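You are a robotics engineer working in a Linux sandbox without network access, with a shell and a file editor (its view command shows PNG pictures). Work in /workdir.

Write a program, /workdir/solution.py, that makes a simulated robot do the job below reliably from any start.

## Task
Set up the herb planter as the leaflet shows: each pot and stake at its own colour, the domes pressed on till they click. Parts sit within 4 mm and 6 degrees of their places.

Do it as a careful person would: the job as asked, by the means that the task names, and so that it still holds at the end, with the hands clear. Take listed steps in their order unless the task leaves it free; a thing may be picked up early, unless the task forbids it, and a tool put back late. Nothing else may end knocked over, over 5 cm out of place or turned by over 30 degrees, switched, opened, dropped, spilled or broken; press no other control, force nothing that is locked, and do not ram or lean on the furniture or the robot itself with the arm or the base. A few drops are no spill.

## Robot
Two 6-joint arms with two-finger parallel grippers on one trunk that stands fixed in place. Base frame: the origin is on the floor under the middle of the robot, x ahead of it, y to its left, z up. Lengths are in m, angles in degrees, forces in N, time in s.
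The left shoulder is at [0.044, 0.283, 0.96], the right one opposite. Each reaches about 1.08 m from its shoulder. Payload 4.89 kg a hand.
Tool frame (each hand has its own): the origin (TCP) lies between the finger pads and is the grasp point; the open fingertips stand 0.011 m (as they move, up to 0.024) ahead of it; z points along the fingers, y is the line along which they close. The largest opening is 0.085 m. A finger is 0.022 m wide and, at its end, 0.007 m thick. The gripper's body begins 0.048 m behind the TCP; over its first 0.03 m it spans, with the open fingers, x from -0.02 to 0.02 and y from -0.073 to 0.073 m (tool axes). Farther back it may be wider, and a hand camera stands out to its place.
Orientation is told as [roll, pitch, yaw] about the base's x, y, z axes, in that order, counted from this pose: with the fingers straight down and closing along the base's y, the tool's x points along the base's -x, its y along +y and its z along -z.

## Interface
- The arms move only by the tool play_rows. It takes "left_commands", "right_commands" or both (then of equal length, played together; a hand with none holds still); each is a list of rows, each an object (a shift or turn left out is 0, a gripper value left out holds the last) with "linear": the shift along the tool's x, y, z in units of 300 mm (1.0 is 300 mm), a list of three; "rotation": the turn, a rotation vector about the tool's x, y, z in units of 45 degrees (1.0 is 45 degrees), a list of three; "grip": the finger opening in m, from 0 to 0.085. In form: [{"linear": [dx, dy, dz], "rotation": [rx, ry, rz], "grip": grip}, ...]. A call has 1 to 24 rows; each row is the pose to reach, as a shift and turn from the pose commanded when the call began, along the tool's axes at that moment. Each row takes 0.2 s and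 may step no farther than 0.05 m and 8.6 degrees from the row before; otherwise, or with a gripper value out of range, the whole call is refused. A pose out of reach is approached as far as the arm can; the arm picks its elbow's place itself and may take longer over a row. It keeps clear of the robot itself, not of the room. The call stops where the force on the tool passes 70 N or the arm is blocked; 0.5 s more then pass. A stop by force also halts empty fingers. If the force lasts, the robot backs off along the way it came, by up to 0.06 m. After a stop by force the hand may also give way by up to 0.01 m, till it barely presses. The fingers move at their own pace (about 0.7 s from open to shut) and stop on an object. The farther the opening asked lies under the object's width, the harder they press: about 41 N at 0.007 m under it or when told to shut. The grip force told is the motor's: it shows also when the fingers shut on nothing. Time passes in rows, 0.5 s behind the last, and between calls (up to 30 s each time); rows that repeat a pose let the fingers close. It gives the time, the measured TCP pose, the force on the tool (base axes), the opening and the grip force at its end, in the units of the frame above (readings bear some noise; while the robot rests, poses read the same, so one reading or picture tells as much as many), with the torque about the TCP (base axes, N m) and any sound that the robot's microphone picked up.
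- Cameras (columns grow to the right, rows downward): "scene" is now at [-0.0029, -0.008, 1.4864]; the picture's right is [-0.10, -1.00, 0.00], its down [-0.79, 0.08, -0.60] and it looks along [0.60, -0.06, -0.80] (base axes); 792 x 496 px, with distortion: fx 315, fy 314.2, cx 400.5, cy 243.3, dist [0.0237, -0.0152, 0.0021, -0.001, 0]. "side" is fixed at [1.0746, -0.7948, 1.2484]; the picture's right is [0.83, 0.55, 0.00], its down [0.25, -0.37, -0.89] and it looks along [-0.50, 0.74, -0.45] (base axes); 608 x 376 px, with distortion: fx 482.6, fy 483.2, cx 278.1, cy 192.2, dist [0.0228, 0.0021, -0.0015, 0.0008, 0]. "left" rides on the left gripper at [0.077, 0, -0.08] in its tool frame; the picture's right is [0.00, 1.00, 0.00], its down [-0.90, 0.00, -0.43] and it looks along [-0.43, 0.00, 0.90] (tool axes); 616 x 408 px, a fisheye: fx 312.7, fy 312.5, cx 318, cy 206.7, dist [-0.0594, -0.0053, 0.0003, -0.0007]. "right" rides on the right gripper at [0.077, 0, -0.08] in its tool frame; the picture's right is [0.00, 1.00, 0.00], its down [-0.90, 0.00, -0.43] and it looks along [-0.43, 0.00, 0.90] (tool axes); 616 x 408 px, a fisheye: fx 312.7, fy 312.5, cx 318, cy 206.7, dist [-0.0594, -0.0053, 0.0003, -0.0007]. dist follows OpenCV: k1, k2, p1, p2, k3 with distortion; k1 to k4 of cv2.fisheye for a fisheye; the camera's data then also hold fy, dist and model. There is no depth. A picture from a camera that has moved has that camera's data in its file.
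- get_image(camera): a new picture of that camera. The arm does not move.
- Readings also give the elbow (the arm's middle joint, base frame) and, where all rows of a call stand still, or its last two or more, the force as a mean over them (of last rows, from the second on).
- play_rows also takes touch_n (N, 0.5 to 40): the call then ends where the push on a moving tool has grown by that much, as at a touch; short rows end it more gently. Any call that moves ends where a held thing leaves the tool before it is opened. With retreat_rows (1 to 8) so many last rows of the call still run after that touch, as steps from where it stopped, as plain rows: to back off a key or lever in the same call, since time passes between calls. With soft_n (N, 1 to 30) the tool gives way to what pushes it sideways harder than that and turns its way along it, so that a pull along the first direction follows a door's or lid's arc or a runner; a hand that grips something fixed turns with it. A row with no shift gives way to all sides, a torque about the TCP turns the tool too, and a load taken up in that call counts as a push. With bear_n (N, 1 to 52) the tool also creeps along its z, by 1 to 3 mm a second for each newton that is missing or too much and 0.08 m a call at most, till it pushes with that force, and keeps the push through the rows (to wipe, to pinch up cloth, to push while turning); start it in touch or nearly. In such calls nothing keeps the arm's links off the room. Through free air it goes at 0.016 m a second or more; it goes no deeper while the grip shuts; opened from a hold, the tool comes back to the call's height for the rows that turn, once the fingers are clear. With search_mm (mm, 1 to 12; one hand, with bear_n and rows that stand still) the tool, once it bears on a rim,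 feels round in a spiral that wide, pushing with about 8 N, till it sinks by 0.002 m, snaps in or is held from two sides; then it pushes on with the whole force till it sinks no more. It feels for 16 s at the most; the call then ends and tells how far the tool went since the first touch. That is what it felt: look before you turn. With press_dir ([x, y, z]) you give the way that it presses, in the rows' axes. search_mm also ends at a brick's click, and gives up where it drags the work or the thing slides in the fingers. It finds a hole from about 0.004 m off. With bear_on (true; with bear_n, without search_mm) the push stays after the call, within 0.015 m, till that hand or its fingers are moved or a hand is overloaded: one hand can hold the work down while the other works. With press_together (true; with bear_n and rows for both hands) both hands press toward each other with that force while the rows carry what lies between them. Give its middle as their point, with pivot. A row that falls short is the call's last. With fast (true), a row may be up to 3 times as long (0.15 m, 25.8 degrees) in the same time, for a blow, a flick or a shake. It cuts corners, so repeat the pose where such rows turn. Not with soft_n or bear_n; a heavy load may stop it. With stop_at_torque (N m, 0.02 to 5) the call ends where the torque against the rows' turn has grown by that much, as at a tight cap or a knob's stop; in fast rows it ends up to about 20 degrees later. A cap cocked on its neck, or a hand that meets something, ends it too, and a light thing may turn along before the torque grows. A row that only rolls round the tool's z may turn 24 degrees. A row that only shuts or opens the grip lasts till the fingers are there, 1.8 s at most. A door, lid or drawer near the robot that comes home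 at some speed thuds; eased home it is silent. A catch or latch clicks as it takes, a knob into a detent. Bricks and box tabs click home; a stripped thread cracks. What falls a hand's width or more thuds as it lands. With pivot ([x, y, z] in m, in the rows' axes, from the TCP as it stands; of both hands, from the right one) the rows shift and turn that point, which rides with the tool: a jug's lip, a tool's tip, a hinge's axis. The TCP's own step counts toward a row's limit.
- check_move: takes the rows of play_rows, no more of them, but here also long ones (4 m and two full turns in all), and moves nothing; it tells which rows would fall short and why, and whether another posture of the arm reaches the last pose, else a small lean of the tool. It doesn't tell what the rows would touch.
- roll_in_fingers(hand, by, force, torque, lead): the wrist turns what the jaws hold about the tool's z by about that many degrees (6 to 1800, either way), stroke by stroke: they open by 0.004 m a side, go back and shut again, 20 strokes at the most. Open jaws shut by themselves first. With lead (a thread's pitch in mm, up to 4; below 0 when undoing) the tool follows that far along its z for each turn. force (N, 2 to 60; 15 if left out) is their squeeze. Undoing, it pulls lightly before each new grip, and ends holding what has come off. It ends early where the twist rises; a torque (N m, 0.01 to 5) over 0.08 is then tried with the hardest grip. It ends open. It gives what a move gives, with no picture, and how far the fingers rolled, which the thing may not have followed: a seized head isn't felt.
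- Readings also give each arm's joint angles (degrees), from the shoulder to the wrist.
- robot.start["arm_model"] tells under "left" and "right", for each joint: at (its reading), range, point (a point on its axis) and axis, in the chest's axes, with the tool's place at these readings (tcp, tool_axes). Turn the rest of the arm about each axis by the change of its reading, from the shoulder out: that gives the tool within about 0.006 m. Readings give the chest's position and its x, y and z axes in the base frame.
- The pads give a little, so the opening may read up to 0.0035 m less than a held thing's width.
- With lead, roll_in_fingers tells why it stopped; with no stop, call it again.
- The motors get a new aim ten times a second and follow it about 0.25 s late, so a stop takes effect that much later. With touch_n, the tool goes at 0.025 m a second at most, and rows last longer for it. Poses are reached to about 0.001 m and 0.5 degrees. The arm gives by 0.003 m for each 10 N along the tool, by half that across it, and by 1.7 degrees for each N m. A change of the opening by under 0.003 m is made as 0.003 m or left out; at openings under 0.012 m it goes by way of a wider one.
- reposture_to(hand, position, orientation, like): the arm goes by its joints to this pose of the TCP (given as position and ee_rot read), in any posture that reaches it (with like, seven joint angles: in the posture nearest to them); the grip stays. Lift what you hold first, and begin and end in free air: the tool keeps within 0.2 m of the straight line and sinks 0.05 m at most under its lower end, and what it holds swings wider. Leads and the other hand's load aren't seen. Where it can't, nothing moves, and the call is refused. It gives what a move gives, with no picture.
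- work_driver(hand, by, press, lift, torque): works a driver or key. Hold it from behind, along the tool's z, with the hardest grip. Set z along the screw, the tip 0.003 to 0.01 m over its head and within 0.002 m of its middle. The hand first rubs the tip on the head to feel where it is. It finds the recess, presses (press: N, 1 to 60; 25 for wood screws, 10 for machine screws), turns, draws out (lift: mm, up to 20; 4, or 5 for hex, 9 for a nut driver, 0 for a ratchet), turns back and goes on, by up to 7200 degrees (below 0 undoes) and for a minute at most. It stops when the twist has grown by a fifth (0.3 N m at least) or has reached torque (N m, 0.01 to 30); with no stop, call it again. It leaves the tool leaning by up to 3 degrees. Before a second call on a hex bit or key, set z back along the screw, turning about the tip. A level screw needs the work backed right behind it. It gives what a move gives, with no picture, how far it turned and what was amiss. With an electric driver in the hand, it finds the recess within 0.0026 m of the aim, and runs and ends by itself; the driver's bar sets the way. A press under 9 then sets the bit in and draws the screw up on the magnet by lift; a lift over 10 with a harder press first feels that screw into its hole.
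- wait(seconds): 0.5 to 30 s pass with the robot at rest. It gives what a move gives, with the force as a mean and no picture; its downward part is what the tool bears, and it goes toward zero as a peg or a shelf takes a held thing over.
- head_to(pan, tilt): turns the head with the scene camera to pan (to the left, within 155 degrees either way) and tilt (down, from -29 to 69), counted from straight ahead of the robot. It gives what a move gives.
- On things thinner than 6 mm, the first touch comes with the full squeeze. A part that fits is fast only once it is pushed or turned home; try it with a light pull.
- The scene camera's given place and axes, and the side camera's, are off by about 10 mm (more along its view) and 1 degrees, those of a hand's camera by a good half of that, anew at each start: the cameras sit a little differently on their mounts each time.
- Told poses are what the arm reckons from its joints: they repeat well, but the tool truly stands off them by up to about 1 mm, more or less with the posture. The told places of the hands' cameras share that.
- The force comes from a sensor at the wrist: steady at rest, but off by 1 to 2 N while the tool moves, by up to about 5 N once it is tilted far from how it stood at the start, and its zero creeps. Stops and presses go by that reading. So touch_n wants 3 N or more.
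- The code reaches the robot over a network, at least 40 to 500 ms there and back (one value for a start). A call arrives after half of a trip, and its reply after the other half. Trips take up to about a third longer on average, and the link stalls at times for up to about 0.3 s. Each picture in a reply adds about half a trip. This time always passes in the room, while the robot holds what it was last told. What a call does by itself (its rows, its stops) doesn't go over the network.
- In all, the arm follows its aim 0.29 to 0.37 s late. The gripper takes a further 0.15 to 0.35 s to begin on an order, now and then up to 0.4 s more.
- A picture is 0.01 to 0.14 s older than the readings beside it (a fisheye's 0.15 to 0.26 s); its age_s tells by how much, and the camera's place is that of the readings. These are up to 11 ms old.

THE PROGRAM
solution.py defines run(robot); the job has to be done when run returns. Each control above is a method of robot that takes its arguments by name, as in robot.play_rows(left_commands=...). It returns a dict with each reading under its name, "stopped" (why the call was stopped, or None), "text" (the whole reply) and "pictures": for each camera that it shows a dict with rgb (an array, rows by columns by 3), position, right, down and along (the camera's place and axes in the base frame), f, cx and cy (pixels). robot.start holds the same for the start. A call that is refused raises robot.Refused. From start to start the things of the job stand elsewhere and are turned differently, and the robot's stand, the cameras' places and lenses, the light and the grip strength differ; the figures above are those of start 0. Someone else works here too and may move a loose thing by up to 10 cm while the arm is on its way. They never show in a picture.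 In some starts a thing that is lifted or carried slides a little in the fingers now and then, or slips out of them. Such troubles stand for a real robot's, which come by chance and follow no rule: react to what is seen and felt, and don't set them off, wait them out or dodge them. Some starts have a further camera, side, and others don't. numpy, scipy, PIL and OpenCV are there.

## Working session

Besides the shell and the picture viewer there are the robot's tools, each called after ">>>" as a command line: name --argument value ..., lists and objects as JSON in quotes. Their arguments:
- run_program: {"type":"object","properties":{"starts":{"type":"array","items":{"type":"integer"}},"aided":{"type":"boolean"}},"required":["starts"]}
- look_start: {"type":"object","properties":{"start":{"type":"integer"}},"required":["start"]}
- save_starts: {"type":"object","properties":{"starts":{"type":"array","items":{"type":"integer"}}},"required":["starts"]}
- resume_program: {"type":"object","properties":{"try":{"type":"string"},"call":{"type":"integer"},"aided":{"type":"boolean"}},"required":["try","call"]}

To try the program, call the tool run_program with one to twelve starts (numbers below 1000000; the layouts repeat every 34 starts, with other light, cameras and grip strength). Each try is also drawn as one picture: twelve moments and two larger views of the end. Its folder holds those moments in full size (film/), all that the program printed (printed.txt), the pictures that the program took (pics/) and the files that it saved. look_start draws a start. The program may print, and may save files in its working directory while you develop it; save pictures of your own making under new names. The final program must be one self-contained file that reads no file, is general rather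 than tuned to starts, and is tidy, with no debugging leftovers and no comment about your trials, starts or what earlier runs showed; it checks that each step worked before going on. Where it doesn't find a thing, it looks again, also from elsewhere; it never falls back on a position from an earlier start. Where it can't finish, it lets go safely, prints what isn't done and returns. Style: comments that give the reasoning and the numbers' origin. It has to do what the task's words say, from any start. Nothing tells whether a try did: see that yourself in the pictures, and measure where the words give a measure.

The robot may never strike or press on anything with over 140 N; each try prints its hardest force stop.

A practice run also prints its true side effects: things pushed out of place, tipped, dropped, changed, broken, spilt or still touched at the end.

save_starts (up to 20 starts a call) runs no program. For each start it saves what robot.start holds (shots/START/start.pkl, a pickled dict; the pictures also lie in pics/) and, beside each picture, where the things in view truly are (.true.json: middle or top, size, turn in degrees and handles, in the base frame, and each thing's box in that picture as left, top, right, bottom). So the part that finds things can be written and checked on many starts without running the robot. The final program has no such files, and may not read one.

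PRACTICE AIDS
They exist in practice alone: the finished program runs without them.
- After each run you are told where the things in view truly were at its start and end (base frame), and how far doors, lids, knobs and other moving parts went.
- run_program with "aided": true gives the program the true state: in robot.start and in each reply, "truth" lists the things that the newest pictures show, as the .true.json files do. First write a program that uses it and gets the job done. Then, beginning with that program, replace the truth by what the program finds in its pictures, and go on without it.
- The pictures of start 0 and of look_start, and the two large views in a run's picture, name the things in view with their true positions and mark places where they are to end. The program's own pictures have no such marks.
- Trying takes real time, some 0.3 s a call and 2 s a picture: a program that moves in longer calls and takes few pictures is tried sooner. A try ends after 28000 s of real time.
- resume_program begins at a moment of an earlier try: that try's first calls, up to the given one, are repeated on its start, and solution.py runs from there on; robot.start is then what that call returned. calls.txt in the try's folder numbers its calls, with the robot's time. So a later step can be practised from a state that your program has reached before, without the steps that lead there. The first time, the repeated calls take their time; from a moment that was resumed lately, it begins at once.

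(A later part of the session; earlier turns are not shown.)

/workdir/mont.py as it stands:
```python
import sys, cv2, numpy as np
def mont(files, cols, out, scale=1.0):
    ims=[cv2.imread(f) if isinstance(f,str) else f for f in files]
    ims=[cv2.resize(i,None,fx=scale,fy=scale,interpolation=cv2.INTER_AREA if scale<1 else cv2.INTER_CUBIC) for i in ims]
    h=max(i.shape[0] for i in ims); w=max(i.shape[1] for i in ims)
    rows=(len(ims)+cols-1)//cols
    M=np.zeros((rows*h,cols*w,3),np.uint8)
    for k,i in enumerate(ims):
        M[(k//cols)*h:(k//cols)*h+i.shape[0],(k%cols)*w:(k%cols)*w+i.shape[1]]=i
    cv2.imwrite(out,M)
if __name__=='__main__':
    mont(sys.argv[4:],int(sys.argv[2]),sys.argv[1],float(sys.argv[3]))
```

View /workdir/v/a.png

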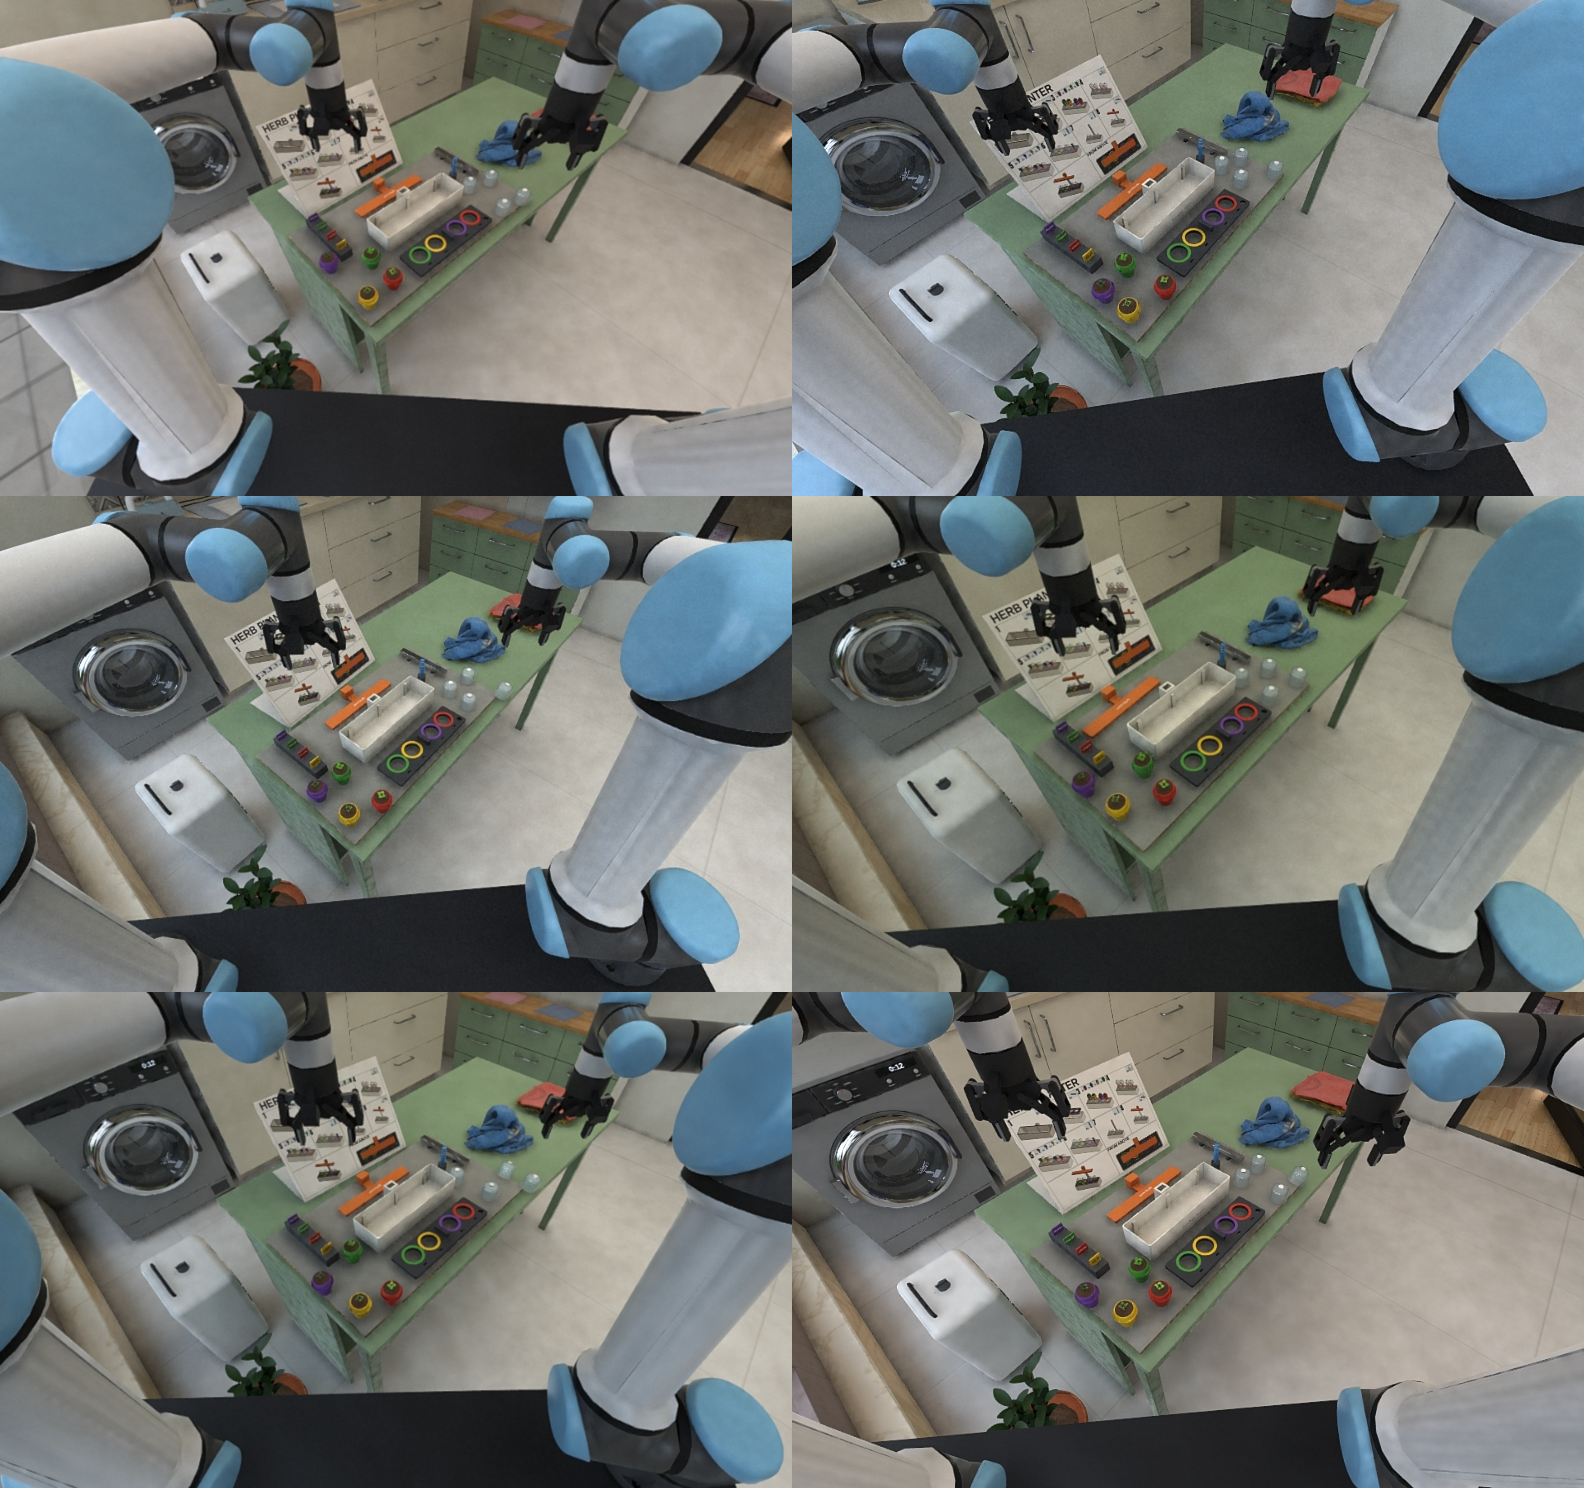

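View /workdir/v/b.png

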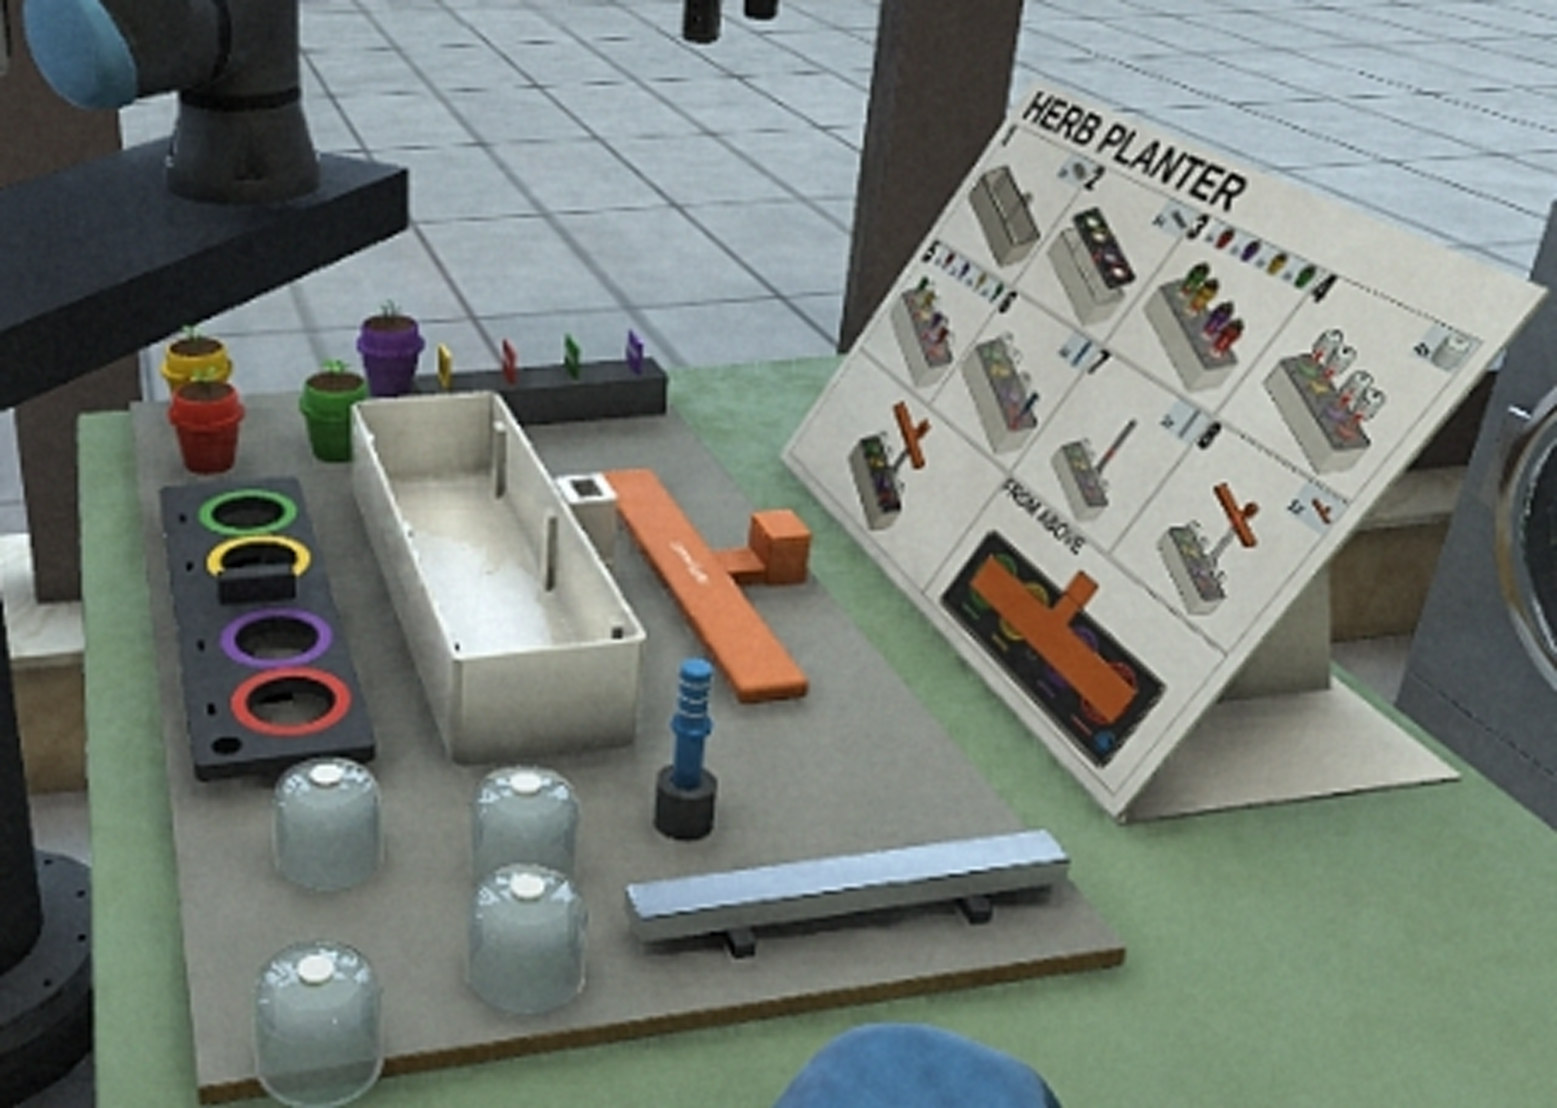

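```bash
cd /workdir; python3 - <<'EOF'
import json,glob,numpy as np,pickle
for s in range(34):
    T={}
    for f in sorted(glob.glob(f'shots/{s}/pics/*.true.json')):
        for t in json.load(open(f))['things']:
            T[(t['name'],tuple(t['centre']))]=t
    d=[t for t in T.values() if t['name']=='pot deck'][0]
    st=pickle.load(open(f'shots/{s}/start.pkl','rb'))
    out=f"{s:2d} {list(st['pictures'])[3:]} n={len(T)}"
    for n in ['pot deck','grow lamp','lamp mast','water gauge','dill stake']:
        t=[t for t in T.values() if t['name']==n][0]
        out+=f" | {n[-5:]} {t['centre']} {t['yaw']:.0f} {t['tilt']}"
    print(out)
print(set(k[0] for k in T))
for s in range(34):
    st=pickle.load(open(f'shots/{s}/start.pkl','rb'))
    print(s,st['left_position'],st['right_position'],st['head pan, tilt'],st['chest position'],[ (c,p['rgb'].shape[:2],p['f']) for c,p in st['pictures'].items()])
EOF
```

```text
 0 ['side'] n=16 |  deck [0.539, -0.161, 0.773] -45 0 |  lamp [0.744, 0.043, 0.768] -45 0 |  mast [0.912, -0.205, 0.766] -45 90 | gauge [0.825, -0.189, 0.795] -45 0 | stake [0.474, 0.141, 0.779] -45 0
 1 ['side'] n=16 |  deck [0.61, -0.09, 0.773] -45 0 |  lamp [0.814, 0.114, 0.768] -45 0 |  mast [0.983, -0.135, 0.766] -45 90 | gauge [0.896, -0.118, 0.795] -45 0 | stake [0.545, 0.212, 0.779] -45 0
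 2 ['side'] n=16 |  deck [0.575, -0.125, 0.773] -45 0 |  lamp [0.779, 0.079, 0.768] -45 0 |  mast [0.947, -0.17, 0.766] -45 90 | gauge [0.861, -0.154, 0.795] -45 0 | stake [0.509, 0.177, 0.779] -45 0
 3 ['side'] n=16 |  deck [0.575, -0.125, 0.773] -45 0 |  lamp [0.779, 0.079, 0.768] -45 0 |  mast [0.947, -0.17, 0.766] -45 90 | gauge [0.861, -0.154, 0.795] -45 0 | stake [0.509, 0.177, 0.779] -45 0
 4 ['side'] n=16 |  deck [0.575, -0.125, 0.773] -45 0 |  lamp [0.73, 0.154, 0.768] -42 0 |  mast [0.947, -0.17, 0.766] -45 90 | gauge [0.861, -0.154, 0.795] -45 0 | stake [0.509, 0.177, 0.779] -45 0
 5 ['side'] n=16 |  deck [0.575, -0.125, 0.773] -45 0 |  lamp [0.779, 0.079, 0.768] -45 0 |  mast [0.947, -0.17, 0.766] -45 90 | gauge [0.861, -0.154, 0.795] -45 0 | stake [0.509, 0.177, 0.779] -45 0
 6 ['side'] n=16 |  deck [0.575, -0.125, 0.773] -45 0 |  lamp [0.779, 0.079, 0.768] -45 0 |  mast [0.948, -0.17, 0.766] -45 90 | gauge [0.861, -0.153, 0.795] -45 0 | stake [0.509, 0.177, 0.779] -45 0
 7 ['side'] n=16 |  deck [0.575, -0.125, 0.773] -45 0 |  lamp [0.779, 0.079, 0.768] -45 0 |  mast [0.947, -0.17, 0.766] -45 90 | gauge [0.861, -0.154, 0.795] -45 0 | stake [0.509, 0.177, 0.779] -45 0
 8 ['side'] n=16 |  deck [0.575, -0.125, 0.773] -45 0 |  lamp [0.779, 0.079, 0.768] -45 0 |  mast [0.947, -0.17, 0.766] -45 90 | gauge [0.861, -0.154, 0.795] -45 0 | stake [0.509, 0.177, 0.779] -45 0
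 9 ['side'] n=16 |  deck [0.595, 0.218, 0.773] 0 0 |  lamp [0.608, 0.51, 0.768] -178 0 |  mast [0.89, 0.45, 0.766] 0 90 | gauge [0.817, 0.4, 0.795] 0 0 | stake [0.335, 0.385, 0.779] 0 0
10 ['side'] n=16 |  deck [0.575, -0.125, 0.773] -45 0 |  lamp [0.779, 0.079, 0.768] -45 0 |  mast [0.948, -0.17, 0.766] -45 90 | gauge [0.861, -0.153, 0.795] -45 0 | stake [0.509, 0.177, 0.779] -45 0
11 ['side'] n=16 |  deck [0.61, -0.09, 0.773] -45 0 |  lamp [0.805, 0.129, 0.768] 141 0 |  mast [0.983, -0.135, 0.766] -45 90 | gauge [0.896, -0.118, 0.795] -45 0 | stake [0.545, 0.212, 0.779] -45 0
12 ['side'] n=16 |  deck [0.575, -0.125, 0.773] -45 0 |  lamp [0.779, 0.079, 0.768] -45 0 |  mast [0.948, -0.17, 0.766] -45 90 | gauge [0.861, -0.153, 0.795] -45 0 | stake [0.509, 0.177, 0.779] -45 0
13 ['side'] n=16 |  deck [0.595, 0.268, 0.773] 0 0 |  lamp [0.595, 0.556, 0.768] 0 0 |  mast [0.89, 0.5, 0.766] 0 90 | gauge [0.817, 0.45, 0.795] 0 0 | stake [0.335, 0.435, 0.779] 0 0
14 ['side'] n=16 |  deck [0.575, -0.125, 0.773] -45 0 |  lamp [0.752, 0.127, 0.768] -43 0 |  mast [0.947, -0.17, 0.766] -45 90 | gauge [0.861, -0.154, 0.795] -45 0 | stake [0.509, 0.177, 0.779] -45 0
15 ['side'] n=16 |  deck [0.575, -0.125, 0.773] -45 0 |  lamp [0.779, 0.079, 0.768] -45 0 |  mast [0.947, -0.17, 0.766] -45 90 | gauge [0.861, -0.154, 0.795] -45 0 | stake [0.509, 0.177, 0.779] -45 0
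16 ['side'] n=16 |  deck [0.575, -0.125, 0.773] -45 0 |  lamp [0.779, 0.079, 0.768] -45 0 |  mast [0.947, -0.17, 0.766] -45 90 | gauge [0.861, -0.154, 0.795] -45 0 | stake [0.509, 0.177, 0.779] -45 0
17 ['side'] n=16 |  deck [0.61, -0.09, 0.773] -45 0 |  lamp [0.814, 0.114, 0.768] -45 0 |  mast [0.983, -0.135, 0.766] -45 90 | gauge [0.896, -0.118, 0.795] -45 0 | stake [0.545, 0.212, 0.779] -45 0
18 ['side'] n=16 |  deck [0.54, -0.161, 0.773] -45 0 |  lamp [0.744, 0.043, 0.768] -45 0 |  mast [0.912, -0.205, 0.766] -45 90 | gauge [0.825, -0.189, 0.795] -45 0 | stake [0.474, 0.141, 0.779] -45 0
19 ['side'] n=16 |  deck [0.575, -0.125, 0.773] -45 0 |  lamp [0.779, 0.079, 0.768] -45 0 |  mast [0.948, -0.17, 0.766] -45 90 | gauge [0.861, -0.153, 0.795] -45 0 | stake [0.509, 0.177, 0.779] -45 0
20 ['side'] n=16 |  deck [0.575, -0.125, 0.773] -45 0 |  lamp [0.779, 0.079, 0.768] -45 0 |  mast [0.947, -0.17, 0.766] -45 90 | gauge [0.861, -0.154, 0.795] -45 0 | stake [0.509, 0.177, 0.779] -45 0
21 ['side'] n=16 |  deck [0.575, -0.125, 0.773] -45 0 |  lamp [0.779, 0.079, 0.768] -45 0 |  mast [0.947, -0.17, 0.766] -45 90 | gauge [0.861, -0.154, 0.795] -45 0 | stake [0.509, 0.177, 0.779] -45 0
22 ['side'] n=16 |  deck [0.646, -0.055, 0.773] -45 0 |  lamp [0.84, 0.161, 0.768] -48 0 |  mast [1.018, -0.099, 0.766] -45 90 | gauge [0.931, -0.083, 0.795] -45 0 | stake [0.58, 0.247, 0.779] -45 0
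23 ['side'] n=16 |  deck [0.575, -0.125, 0.773] -45 0 |  lamp [0.779, 0.079, 0.768] -45 0 |  mast [0.947, -0.17, 0.766] -45 90 | gauge [0.861, -0.154, 0.795] -45 0 | stake [0.509, 0.177, 0.779] -45 0
24 ['side'] n=16 |  deck [0.539, -0.161, 0.773] -45 0 |  lamp [0.744, 0.043, 0.768] -45 0 |  mast [0.912, -0.205, 0.766] -45 90 | gauge [0.825, -0.189, 0.795] -45 0 | stake [0.474, 0.141, 0.779] -45 0
25 ['side'] n=16 |  deck [0.575, -0.125, 0.773] -45 0 |  lamp [0.779, 0.079, 0.768] -45 0 |  mast [0.947, -0.17, 0.766] -45 90 | gauge [0.861, -0.154, 0.795] -45 0 | stake [0.509, 0.177, 0.779] -45 0
26 ['side'] n=16 |  deck [0.575, -0.125, 0.773] -45 0 |  lamp [0.809, 0.063, 0.768] -41 0 |  mast [0.947, -0.17, 0.766] -45 90 | gauge [0.861, -0.154, 0.795] -45 0 | stake [0.509, 0.177, 0.779] -45 0
27 ['side'] n=16 |  deck [0.575, -0.125, 0.773] -45 0 |  lamp [0.779, 0.079, 0.768] -45 0 |  mast [0.947, -0.17, 0.766] -45 90 | gauge [0.861, -0.154, 0.795] -45 0 | stake [0.509, 0.177, 0.779] -45 0
28 ['side'] n=16 |  deck [0.595, 0.268, 0.773] 0 0 |  lamp [0.595, 0.557, 0.768] 0 0 |  mast [0.89, 0.5, 0.766] 0 90 | gauge [0.817, 0.45, 0.795] 0 0 | stake [0.335, 0.435, 0.779] 0 0
29 ['side'] n=16 |  deck [0.575, -0.125, 0.773] -45 0 |  lamp [0.732, 0.15, 0.768] -49 0 |  mast [0.947, -0.17, 0.766] -45 90 | gauge [0.861, -0.154, 0.795] -45 0 | stake [0.509, 0.177, 0.779] -45 0
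30 ['side'] n=16 |  deck [0.575, -0.125, 0.773] -45 0 |  lamp [0.779, 0.079, 0.768] -45 0 |  mast [0.947, -0.17, 0.766] -45 90 | gauge [0.861, -0.154, 0.795] -45 0 | stake [0.509, 0.177, 0.779] -45 0
31 ['side'] n=16 |  deck [0.646, -0.055, 0.773] -45 0 |  lamp [0.85, 0.149, 0.768] -45 0 |  mast [1.018, -0.099, 0.766] -45 90 | gauge [0.931, -0.083, 0.795] -45 0 | stake [0.58, 0.247, 0.779] -45 0
32 ['side'] n=16 |  deck [0.61, -0.09, 0.773] -45 0 |  lamp [0.814, 0.114, 0.768] -45 0 |  mast [0.983, -0.135, 0.766] -45 90 | gauge [0.896, -0.118, 0.795] -45 0 | stake [0.545, 0.212, 0.779] -45 0
33 ['side'] n=16 |  deck [0.575, -0.125, 0.773] -45 0 |  lamp [0.779, 0.079, 0.768] -45 0 |  mast [0.948, -0.17, 0.766] -45 90 | gauge [0.861, -0.153, 0.795] -45 0 | stake [0.509, 0.177, 0.779] -45 0
{'clear dome', 'pot deck', 'dill stake', 'lamp mast', 'basil seedling pot', 'water gauge', 'grow lamp', 'thyme seedling pot', 'cress stake', 'basil stake', 'thyme stake', 'cress seedling pot', 'dill seedling pot'}
0 [0.6423, 0.2158, 1.0504] [0.5104, -0.3324, 1.0969] [-5.5, 52.8] [-0.0001, 0.0, 0.9601] [('scene', (496, 792), 315.0), ('right', (408, 616), 312.7), ('left', (408, 616), 312.7), ('side', (376, 608), 482.6)]
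1 [0.6276, 0.197, 1.0562] [0.5094, -0.2333, 1.1126] [3.5, 50.5] [-0.0, 0.0001, 0.96] [('scene', (496, 792), 320.5), ('right', (408, 616), 312.7), ('left', (408, 616), 312.7), ('side', (376, 608), 476.3)]
2 [0.6515, 0.2563, 1.0151] [0.6499, -0.3091, 1.0988] [-7.9, 52.9] [-0.0, 0.0002, 0.96] [('scene', (496, 792), 346.1), ('right', (408, 616), 312.7), ('left', (408, 616), 312.7), ('side', (376, 608), 497.7)]
3 [0.5466, 0.1268, 1.0904] [0.6727, -0.3757, 1.0268] [-5.4, 51.5] [-0.0, 0.0001, 0.9599] [('scene', (496, 792), 326.0), ('right', (408, 616), 312.7), ('left', (408, 616), 312.7), ('side', (376, 608), 541.0)]
4 [0.541, 0.145, 1.0834] [0.6782, -0.3547, 1.0552] [-3.5, 51.4] [0.0, -0.0, 0.9599] [('scene', (496, 792), 368.3), ('right', (408, 616), 312.7), ('left', (408, 616), 312.7), ('side', (376, 608), 541.0)]
5 [0.5448, 0.1324, 1.1002] [0.6755, -0.4028, 1.0155] [-1.4, 51.7] [-0.0001, 0.0001, 0.96] [('scene', (496, 792), 344.8), ('right', (408, 616), 312.7), ('left', (408, 616), 312.7), ('side', (376, 608), 541.0)]
6 [0.5633, 0.22, 1.1115] [0.5101, -0.3427, 1.0564] [-5.0, 51.6] [-0.0001, -0.0, 0.96] [('scene', (496, 792), 351.6), ('right', (408, 616), 312.7), ('left', (408, 616), 312.7), ('side', (376, 608), 436.5)]
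7 [0.5405, 0.1506, 1.0919] [0.5874, -0.2965, 1.0192] [0.4, 51.4] [-0.0001, 0.0001, 0.96] [('scene', (496, 792), 359.1), ('right', (408, 616), 312.7), ('left', (408, 616), 312.7), ('side', (376, 608), 494.6)]
8 [0.5478, 0.1195, 1.1083] [0.5101, -0.2317, 1.0924] [-5.0, 51.6] [-0.0001, 0.0, 0.9599] [('scene', (496, 792), 377.2), ('right', (408, 616), 312.7), ('left', (408, 616), 312.7), ('side', (376, 608), 522.7)]
9 [0.3664, 0.5272, 1.0361] [0.5595, 0.0204, 1.0041] [26.7, 51.9] [-0.0, -0.0001, 0.96] [('scene', (496, 792), 363.6), ('right', (408, 616), 312.7), ('left', (408, 616), 312.7), ('side', (376, 608), 460.5)]
10 [0.5483, 0.1165, 1.0864] [0.5376, -0.3314, 1.0353] [-6.1, 52.1] [0.0, 0.0, 0.9601] [('scene', (496, 792), 349.6), ('right', (408, 616), 312.7), ('left', (408, 616), 312.7), ('side', (376, 608), 503.0)]
11 [0.5898, 0.2409, 1.0719] [0.679, -0.3766, 1.0336] [1.4, 51.2] [-0.0001, -0.0001, 0.9599] [('scene', (496, 792), 377.6), ('right', (408, 616), 312.7), ('left', (408, 616), 312.7), ('side', (376, 608), 499.7)]
12 [0.6243, 0.2074, 1.0812] [0.5298, -0.2905, 1.0663] [-6.3, 52.9] [0.0001, 0.0001, 0.9601] [('scene', (496, 792), 345.0), ('right', (408, 616), 312.7), ('left', (408, 616), 312.7), ('side', (376, 608), 483.3)]
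13 [0.1645, 0.8042, 1.0924] [0.47, 0.0616, 1.0668] [36.4, 51.4] [-0.0001, -0.0001, 0.96] [('scene', (496, 792), 383.6), ('right', (408, 616), 312.7), ('left', (408, 616), 312.7), ('side', (376, 608), 541.0)]
14 [0.6095, 0.1253, 1.0109] [0.6702, -0.4092, 1.0193] [-4.2, 51.9] [0.0, 0.0, 0.9602] [('scene', (496, 792), 376.2), ('right', (408, 616), 312.7), ('left', (408, 616), 312.7), ('side', (376, 608), 515.2)]
15 [0.6142, 0.1779, 1.096] [0.6235, -0.3343, 1.0792] [-2.6, 52.6] [0.0001, -0.0001, 0.9599] [('scene', (496, 792), 333.4), ('right', (408, 616), 312.7), ('left', (408, 616), 312.7), ('side', (376, 608), 526.2)]
16 [0.5234, 0.2, 1.0876] [0.5785, -0.3408, 1.1132] [-3.6, 51.8] [-0.0001, 0.0, 0.9601] [('scene', (496, 792), 314.6), ('right', (408, 616), 312.7), ('left', (408, 616), 312.7), ('side', (376, 608), 529.8)]
17 [0.5229, 0.2007, 1.0217] [0.6856, -0.3331, 1.06] [-1.0, 50.3] [-0.0, -0.0001, 0.9599] [('scene', (496, 792), 312.5), ('right', (408, 616), 312.7), ('left', (408, 616), 312.7), ('side', (376, 608), 528.6)]
18 [0.5536, 0.0899, 1.0586] [0.6594, -0.3447, 1.0613] [-2.6, 54.0] [0.0001, 0.0001, 0.96] [('scene', (496, 792), 344.8), ('right', (408, 616), 312.7), ('left', (408, 616), 312.7), ('side', (376, 608), 515.0)]
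19 [0.6223, 0.1909, 1.0813] [0.5428, -0.2443, 1.0118] [-0.8, 52.4] [-0.0, 0.0001, 0.9601] [('scene', (496, 792), 373.6), ('right', (408, 616), 312.7), ('left', (408, 616), 312.7), ('side', (376, 608), 462.8)]
20 [0.6329, 0.1368, 1.0297] [0.5591, -0.2858, 1.0844] [-4.4, 51.7] [-0.0, 0.0001, 0.96] [('scene', (496, 792), 346.0), ('right', (408, 616), 312.7), ('left', (408, 616), 312.7), ('side', (376, 608), 469.0)]
21 [0.5273, 0.1878, 1.0858] [0.6289, -0.3997, 1.0544] [-0.1, 52.5] [-0.0, 0.0001, 0.9601] [('scene', (496, 792), 315.7), ('right', (408, 616), 312.7), ('left', (408, 616), 312.7), ('side', (376, 608), 458.3)]
22 [0.5344, 0.1694, 1.0296] [0.5333, -0.1722, 1.0836] [0.1, 49.0] [0.0, -0.0, 0.96] [('scene', (496, 792), 381.0), ('right', (408, 616), 312.7), ('left', (408, 616), 312.7), ('side', (376, 608), 478.0)]
23 [0.5887, 0.1933, 1.1088] [0.6292, -0.3818, 1.0389] [1.9, 52.6] [-0.0001, 0.0001, 0.9599] [('scene', (496, 792), 324.6), ('right', (408, 616), 312.7), ('left', (408, 616), 312.7), ('side', (376, 608), 516.9)]
24 [0.5507, 0.1037, 1.0492] [0.6206, -0.3612, 1.0894] [-12.0, 54.4] [0.0002, -0.0, 0.96] [('scene', (496, 792), 313.5), ('right', (408, 616), 312.7), ('left', (408, 616), 312.7), ('side', (376, 608), 466.4)]
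25 [0.5457, 0.1283, 1.0126] [0.5292, -0.3545, 1.0951] [-3.0, 51.6] [-0.0, -0.0002, 0.96] [('scene', (496, 792), 411.3), ('right', (408, 616), 312.7), ('left', (408, 616), 312.7), ('side', (376, 608), 527.9)]
26 [0.5405, 0.1476, 1.0308] [0.6337, -0.421, 1.0568] [-3.2, 52.5] [0.0001, 0.0, 0.9601] [('scene', (496, 792), 319.6), ('right', (408, 616), 312.7), ('left', (408, 616), 312.7), ('side', (376, 608), 522.7)]
27 [0.5873, 0.2016, 1.0504] [0.6182, -0.3322, 1.0657] [-7.6, 53.2] [-0.0001, 0.0001, 0.96] [('scene', (496, 792), 401.2), ('right', (408, 616), 312.7), ('left', (408, 616), 312.7), ('side', (376, 608), 507.0)]
28 [0.4185, 0.5338, 1.0151] [0.4734, 0.0283, 1.1137] [26.8, 51.4] [-0.0001, -0.0, 0.96] [('scene', (496, 792), 343.5), ('right', (408, 616), 312.7), ('left', (408, 616), 312.7), ('side', (376, 608), 519.8)]
29 [0.6951, 0.2204, 1.0104] [0.6708, -0.3276, 1.041] [-1.2, 51.5] [0.0, -0.0001, 0.96] [('scene', (496, 792), 352.5), ('right', (408, 616), 312.7), ('left', (408, 616), 312.7), ('side', (376, 608), 541.0)]
30 [0.5278, 0.1888, 1.0329] [0.5188, -0.3402, 1.0081] [-5.3, 51.3] [-0.0, 0.0001, 0.9601] [('scene', (496, 792), 326.3), ('right', (408, 616), 312.7), ('left', (408, 616), 312.7), ('side', (376, 608), 457.7)]
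31 [0.5315, 0.1783, 1.0866] [0.5895, -0.2543, 1.0927] [-0.3, 48.9] [0.0001, -0.0, 0.9599] [('scene', (496, 792), 316.3), ('right', (408, 616), 312.7), ('left', (408, 616), 312.7), ('side', (376, 608), 483.2)]
32 [0.5824, 0.162, 1.0408] [0.5086, -0.2351, 1.1074] [1.7, 51.4] [-0.0, 0.0, 0.9599] [('scene', (496, 792), 369.0), ('right', (408, 616), 312.7), ('left', (408, 616), 312.7), ('side', (376, 608), 541.0)]
33 [0.5323, 0.1755, 1.1081] [0.6582, -0.3549, 1.0713] [-0.5, 51.5] [-0.0, 0.0, 0.96] [('scene', (496, 792), 339.8), ('right', (408, 616), 312.7), ('left', (408, 616), 312.7), ('side', (376, 608), 503.0)]
```

```bash
cd /workdir; cat > truth.py <<'EOF'
import json,glob,numpy as np,pickle
def truth(s):
    T={}
    for f in sorted(glob.glob(f'shots/{s}/pics/*.true.json')):
        for t in json.load(open(f))['things']:
            T[(t['name'],tuple(t['centre']))]=t
    return list(T.values())
EOF
python3 - <<'EOF'
from truth import *
for s in range(34):
    T=truth(s)
    d=[t for t in T if t['name']=='pot deck'][0]
    a=np.radians(d['yaw']); R=np.array([[np.cos(a),np.sin(a)],[-np.sin(a),np.cos(a)]])
    o=f"{s:2d}"
    for t in sorted(T,key=lambda t:t['name'][-4:]+t['name']):
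        if 'stake' in t['name'] and s>3 or t['name'] in('pot deck',): continue
        p=R@(np.array(t['centre'][:2])-d['centre'][:2])*1000
        o+=f" {t['name'][:2]+t['name'][-2:]}({p[0]:.0f},{p[1]:.0f},{(t['yaw']-d['yaw']+180)%360-180:.0f})"
    print(o)
from mont import mont
mont([f'shots/{i}/pics/000_{c}.png' for i in (9,13,11) for c in ('scene','side')],2,'v/a.png')
EOF
```

```text
 0 baot(-221,83,0) crot(-222,-7,0) diot(-305,-8,0) thot(-326,139,34) wage(222,182,0) clme(237,100,-9) clme(335,-10,-124) clme(305,83,0) clme(214,13,-10) grmp(1,289,0) last(295,233,0) bake(-260,264,0) crke(-260,216,0) dike(-260,168,0) thke(-260,312,0)
 1 baot(-222,82,0) crot(-221,-8,0) diot(-305,-8,0) thot(-316,148,1) wage(222,182,0) clme(224,108,112) clme(308,-46,104) clme(305,82,0) clme(220,-33,-21) grmp(-0,288,0) last(296,232,0) bake(-260,263,0) crke(-260,215,0) dike(-260,168,0) thke(-260,311,0)
 2 baot(-222,82,0) crot(-212,-34,121) diot(-305,-8,0) thot(-303,73,0) wage(223,182,0) clme(235,110,98) clme(316,-35,165) clme(305,81,0) clme(219,28,77) grmp(0,288,0) last(295,231,0) bake(-260,263,0) crke(-260,215,0) dike(-260,167,0) thke(-260,310,0)
 3 baot(-235,93,177) crot(-227,-43,-22) diot(-305,-8,0) thot(-310,102,-83) wage(223,182,0) clme(233,71,179) clme(349,-68,116) clme(327,62,79) clme(222,-8,0) grmp(0,288,0) last(295,231,0) bake(-260,263,0) crke(-260,215,0) dike(-260,167,0) thke(-260,310,0)
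 4 baot(-203,81,85) crot(-222,-8,0) diot(-313,42,111) thot(-325,143,-29) wage(223,182,0) clme(209,100,-20) clme(320,-25,-44) clme(297,64,116) clme(203,-5,126) grmp(-88,307,3) last(295,231,0)
 5 baot(-216,121,-93) crot(-232,-37,-177) diot(-305,-8,0) thot(-327,100,-86) wage(223,182,0) clme(211,115,175) clme(358,-68,43) clme(351,18,153) clme(229,0,-49) grmp(0,288,0) last(295,231,0)
 6 baot(-207,73,104) crot(-222,-8,0) diot(-305,16,-94) thot(-329,112,153) wage(222,182,0) clme(222,82,0) clme(341,-42,14) clme(305,82,0) clme(235,-37,-32) grmp(0,288,0) last(296,232,0)
 7 baot(-225,100,-51) crot(-206,-4,-4) diot(-316,42,-136) thot(-325,142,-92) wage(223,182,0) clme(222,82,0) clme(360,-49,83) clme(351,62,-79) clme(222,-8,0) grmp(0,288,0) last(295,231,0)
 8 baot(-222,82,0) crot(-199,13,99) diot(-305,-8,0) thot(-302,66,76) wage(223,182,0) clme(222,82,0) clme(386,-6,-18) clme(319,78,-20) clme(221,16,0) grmp(0,288,0) last(295,231,0)
 9 baot(-226,90,-66) crot(-226,-37,-4) diot(-316,-5,114) thot(-326,87,-123) wage(222,182,0) clme(222,82,0) clme(367,-53,59) clme(305,82,0) clme(235,4,107) grmp(13,292,-178) last(295,232,0)
10 baot(-208,93,-14) crot(-222,-48,-52) diot(-305,-8,0) thot(-325,117,19) wage(222,182,0) clme(237,115,-92) clme(388,-8,56) clme(336,77,-62) clme(204,-45,88) grmp(0,288,0) last(296,232,0)
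11 baot(-222,82,0) crot(-221,-8,0) diot(-322,-19,-112) thot(-293,108,-6) wage(222,182,0) clme(222,82,0) clme(313,-69,37) clme(337,86,85) clme(223,-8,0) grmp(-17,293,-174) last(296,232,0)
12 baot(-235,107,-110) crot(-215,-31,-86) diot(-298,-31,119) thot(-318,137,-82) wage(222,182,0) clme(222,82,0) clme(377,-42,73) clme(305,82,0) clme(278,11,-71) grmp(0,288,0) last(296,232,0)
13 baot(-234,47,-118) crot(-220,-38,-131) diot(-326,13,-22) thot(-326,144,104) wage(222,182,0) clme(222,82,0) clme(362,-2,-101) clme(315,90,91) clme(235,-49,173) grmp(0,288,0) last(295,232,0)
14 baot(-236,76,83) crot(-222,-8,0) diot(-305,-8,0) thot(-305,81,0) wage(223,182,0) clme(222,71,68) clme(391,-12,44) clme(306,18,-15) clme(216,-48,142) grmp(-53,303,2) last(295,231,0)
15 baot(-222,112,89) crot(-222,-8,0) diot(-290,-47,84) thot(-324,71,-27) wage(223,182,0) clme(222,82,0) clme(336,-64,-3) clme(305,81,0) clme(228,-42,-153) grmp(0,288,0) last(295,231,0)
16 baot(-201,59,-95) crot(-222,-8,0) diot(-305,-8,0) thot(-305,81,0) wage(223,182,0) clme(222,82,0) clme(309,-77,100) clme(322,85,170) clme(222,-8,0) grmp(0,288,0) last(295,231,0)
17 baot(-219,96,83) crot(-221,-8,0) diot(-305,-8,0) thot(-305,83,0) wage(222,182,0) clme(211,69,43) clme(361,-8,-91) clme(299,63,165) clme(209,-15,-152) grmp(-0,288,0) last(296,232,0)
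18 baot(-222,82,0) crot(-218,-41,177) diot(-302,-29,-70) thot(-321,85,11) wage(221,182,0) clme(221,81,0) clme(319,-74,-176) clme(308,48,-130) clme(221,-8,0) grmp(-0,288,0) last(294,232,0)
19 baot(-222,82,0) crot(-228,-2,175) diot(-306,-22,-87) thot(-310,117,-152) wage(222,182,0) clme(222,82,0) clme(372,-59,-73) clme(338,65,60) clme(232,-74,26) grmp(0,288,0) last(296,232,0)
20 baot(-234,103,-73) crot(-222,-41,110) diot(-305,-8,0) thot(-328,117,-45) wage(223,182,0) clme(227,25,-25) clme(370,-9,-65) clme(305,81,0) clme(260,-51,89) grmp(0,288,0) last(295,231,0)
21 baot(-222,82,0) crot(-222,-8,0) diot(-305,-8,0) thot(-305,81,0) wage(223,182,0) clme(222,82,0) clme(350,-66,73) clme(338,75,20) clme(221,-28,73) grmp(0,288,0) last(295,231,0)
22 baot(-222,82,0) crot(-223,-8,0) diot(-324,6,95) thot(-305,82,0) wage(221,182,0) clme(222,82,0) clme(344,-64,-125) clme(304,82,0) clme(233,-71,94) grmp(-16,290,-3) last(294,232,0)
23 baot(-222,82,0) crot(-217,-45,-101) diot(-303,-35,163) thot(-321,82,67) wage(223,182,0) clme(222,82,0) clme(331,-8,66) clme(305,81,0) clme(209,-78,43) grmp(0,288,0) last(295,231,0)
24 baot(-228,120,-174) crot(-239,-8,-180) diot(-305,-8,0) thot(-305,83,0) wage(222,182,0) clme(220,105,-8) clme(368,-57,-169) clme(306,67,-17) clme(222,-7,0) grmp(1,289,0) last(295,233,0)
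25 baot(-197,33,-91) crot(-217,-52,66) diot(-305,-8,0) thot(-305,81,0) wage(223,182,0) clme(222,82,0) clme(303,-52,-150) clme(305,81,0) clme(218,10,2) grmp(0,288,0) last(295,231,0)
26 baot(-222,82,0) crot(-222,-8,0) diot(-316,-36,-148) thot(-325,103,5) wage(223,182,0) clme(222,82,0) clme(356,-68,62) clme(305,81,0) clme(262,-74,-78) grmp(33,298,4) last(295,231,0)
27 baot(-222,82,0) crot(-208,-18,-128) diot(-319,-8,30) thot(-305,81,0) wage(223,182,0) clme(210,91,-48) clme(308,-71,-125) clme(305,81,0) clme(222,-8,0) grmp(0,288,0) last(295,231,0)
28 baot(-216,52,-36) crot(-232,-52,-63) diot(-305,-8,0) thot(-307,115,4) wage(222,182,0) clme(226,57,-11) clme(334,-27,92) clme(305,82,0) clme(208,-30,-28) grmp(0,289,0) last(295,232,0)
29 baot(-222,82,0) crot(-222,-8,0) diot(-305,-8,0) thot(-305,81,0) wage(223,182,0) clme(222,82,0) clme(310,15,5) clme(305,81,0) clme(232,-75,127) grmp(-83,305,-4) last(295,231,0)
30 baot(-245,93,-86) crot(-222,-8,0) diot(-317,14,74) thot(-327,109,178) wage(223,182,0) clme(210,115,-77) clme(361,-64,35) clme(300,59,100) clme(222,-8,0) grmp(0,288,0) last(295,231,0)
31 baot(-232,89,67) crot(-214,1,-61) diot(-305,-8,0) thot(-305,82,0) wage(221,182,0) clme(233,83,-10) clme(378,-69,-67) clme(429,75,143) clme(266,-51,-36) grmp(-0,288,0) last(294,232,0)
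32 baot(-206,77,-102) crot(-208,-28,134) diot(-303,-52,73) thot(-305,83,0) wage(222,182,0) clme(240,106,-16) clme(392,-53,-83) clme(339,66,-72) clme(215,8,-103) grmp(-0,288,0) last(296,232,0)
33 baot(-211,29,-175) crot(-204,-45,-92) diot(-305,-8,0) thot(-321,93,-94) wage(222,182,0) clme(221,106,172) clme(356,-4,-55) clme(305,82,0) clme(207,-49,55) grmp(0,288,0) last(296,232,0)
```

View /workdir/v/a.png

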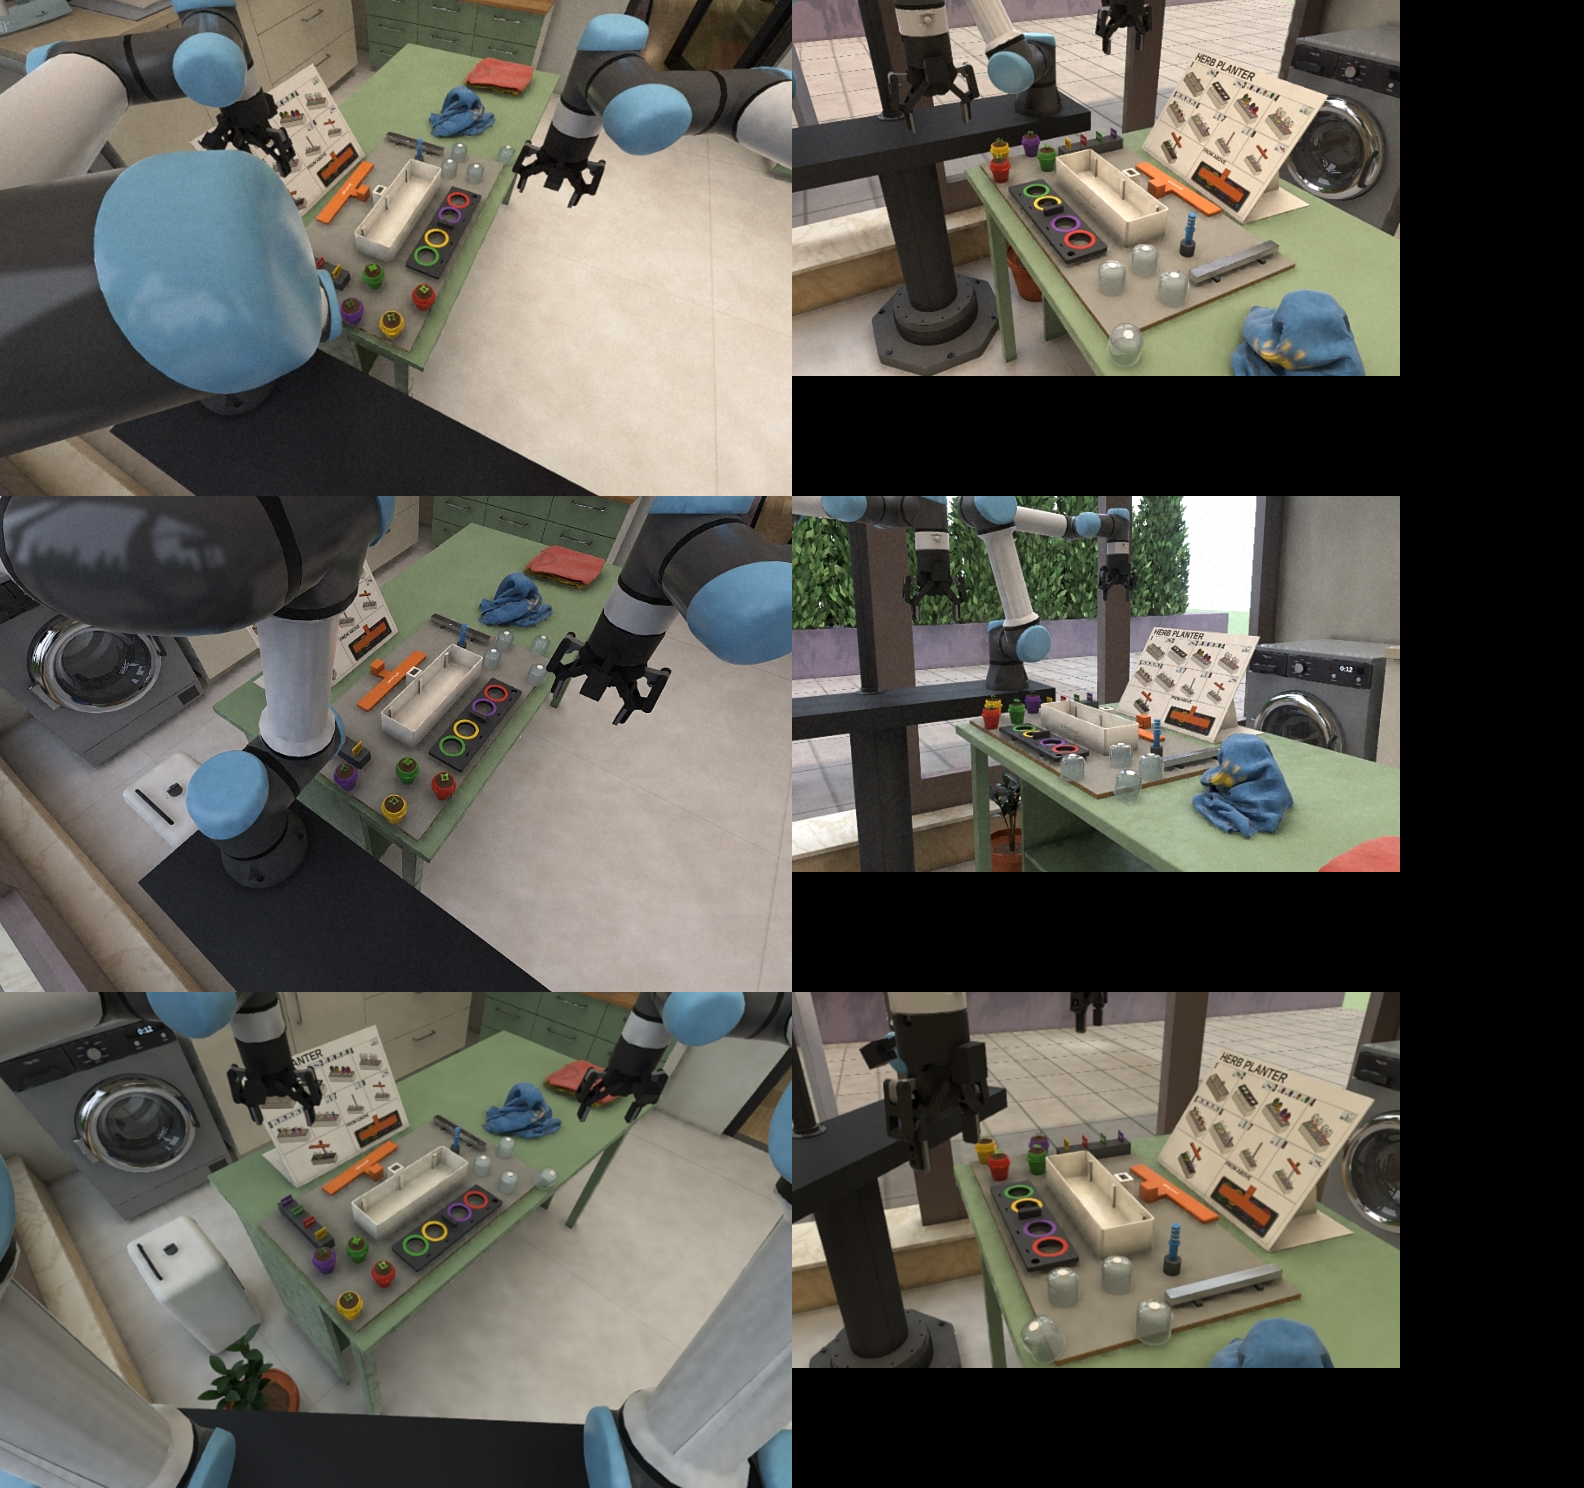

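```bash
cd /workdir; python3 - <<'EOF'
from truth import *
for s in range(34):
    T=truth(s)
    print(s,[(t['name'][:5],t['tilt'],t['foot_top_z']) for t in T if ('dome' in t['name'] or 'seed' in t['name'] or 'grow' in t['name']) and (t['tilt']!=0 or t['foot_top_z'][0]!=0.751)])
print({k for s in range(34) for t in truth(s) for k in t})
EOF
```

```text
0 []
1 []
2 []
3 [('clear', 14, [0.738, 0.799])]
4 []
5 [('clear', 13, [0.739, 0.799]), ('clear', 24, [0.736, 0.807])]
6 [('clear', 23, [0.736, 0.807])]
7 [('clear', 15, [0.739, 0.799]), ('clear', 25, [0.738, 0.806])]
8 [('clear', 0, [0.74, 0.787])]
9 [('clear', 13, [0.738, 0.799])]
10 [('clear', 0, [0.74, 0.787])]
11 [('clear', 24, [0.736, 0.808])]
12 [('clear', 0, [0.74, 0.787])]
13 [('clear', 15, [0.739, 0.8])]
14 [('clear', 0, [0.74, 0.787])]
15 [('clear', 16, [0.737, 0.802])]
16 [('clear', 17, [0.739, 0.801])]
17 [('clear', 15, [0.74, 0.799])]
18 [('clear', 18, [0.74, 0.801])]
19 [('clear', 0, [0.74, 0.787]), ('clear', 19, [0.737, 0.804])]
20 [('clear', 0, [0.74, 0.787])]
21 [('clear', 14, [0.738, 0.8])]
22 [('clear', 15, [0.739, 0.8]), ('clear', 22, [0.739, 0.803])]
23 [('clear', 17, [0.737, 0.803])]
24 [('clear', 13, [0.738, 0.799])]
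25 []
26 [('clear', 13, [0.739, 0.799]), ('clear', 19, [0.739, 0.802])]
27 [('clear', 21, [0.736, 0.806])]
28 []
29 [('clear', 18, [0.737, 0.804])]
30 [('clear', 13, [0.738, 0.799])]
31 [('clear', 0, [0.74, 0.787]), ('clear', 180, [0.74, 0.787])]
32 [('clear', 0, [0.74, 0.787])]
33 [('clear', 19, [0.737, 0.804])]
{'tilt', 'yaw', 'size', 'name', 'foot_top_z', 'centre', 'box'}
```

>>> look_start --start 2

```text
time_s: 0.0
left_position: [0.6515, 0.2563, 1.0151]
left_ee_rot: [0.0, -0.1, -0.2]
left_contact_force: [0.0, 0.0, 0.0]
left_wrist_torque: [0.0, 0.0, 0.0]
left_opening: 0.0851
left_grasp_force: 0.1
left_joint angles: [2.8, 16.7, 0.0, 89.6, 106.4, 90.0, 2.7]
left_elbow: [0.1821, 0.407, 1.367]
right_position: [0.6499, -0.3091, 1.0988]
right_ee_rot: [0.0, -0.1, -0.1]
right_contact_force: [0.0, 0.0, 0.0]
right_wrist_torque: [0.0, 0.0, 0.0]
right_opening: 0.0851
right_grasp_force: 0.1
right_joint angles: [-2.2, 12.8, 0.0, 82.1, 95.0, 90.0, -2.2]
right_elbow: [0.154, -0.417, 1.374]
chest position: [-0.0, 0.0002, 0.96]
chest axes: [[1.0, -0.0002, 0.0], [0.0002, 1.0, 0.0], [0.0, 0.0, 1.0]]
head pan, tilt: [-7.9, 52.9]
pictures: runs/003_start2/pics/000_scene.png, runs/003_start2/pics/000_right.png, runs/003_start2/pics/000_left.png, runs/003_start2/pics/000_side.png
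```

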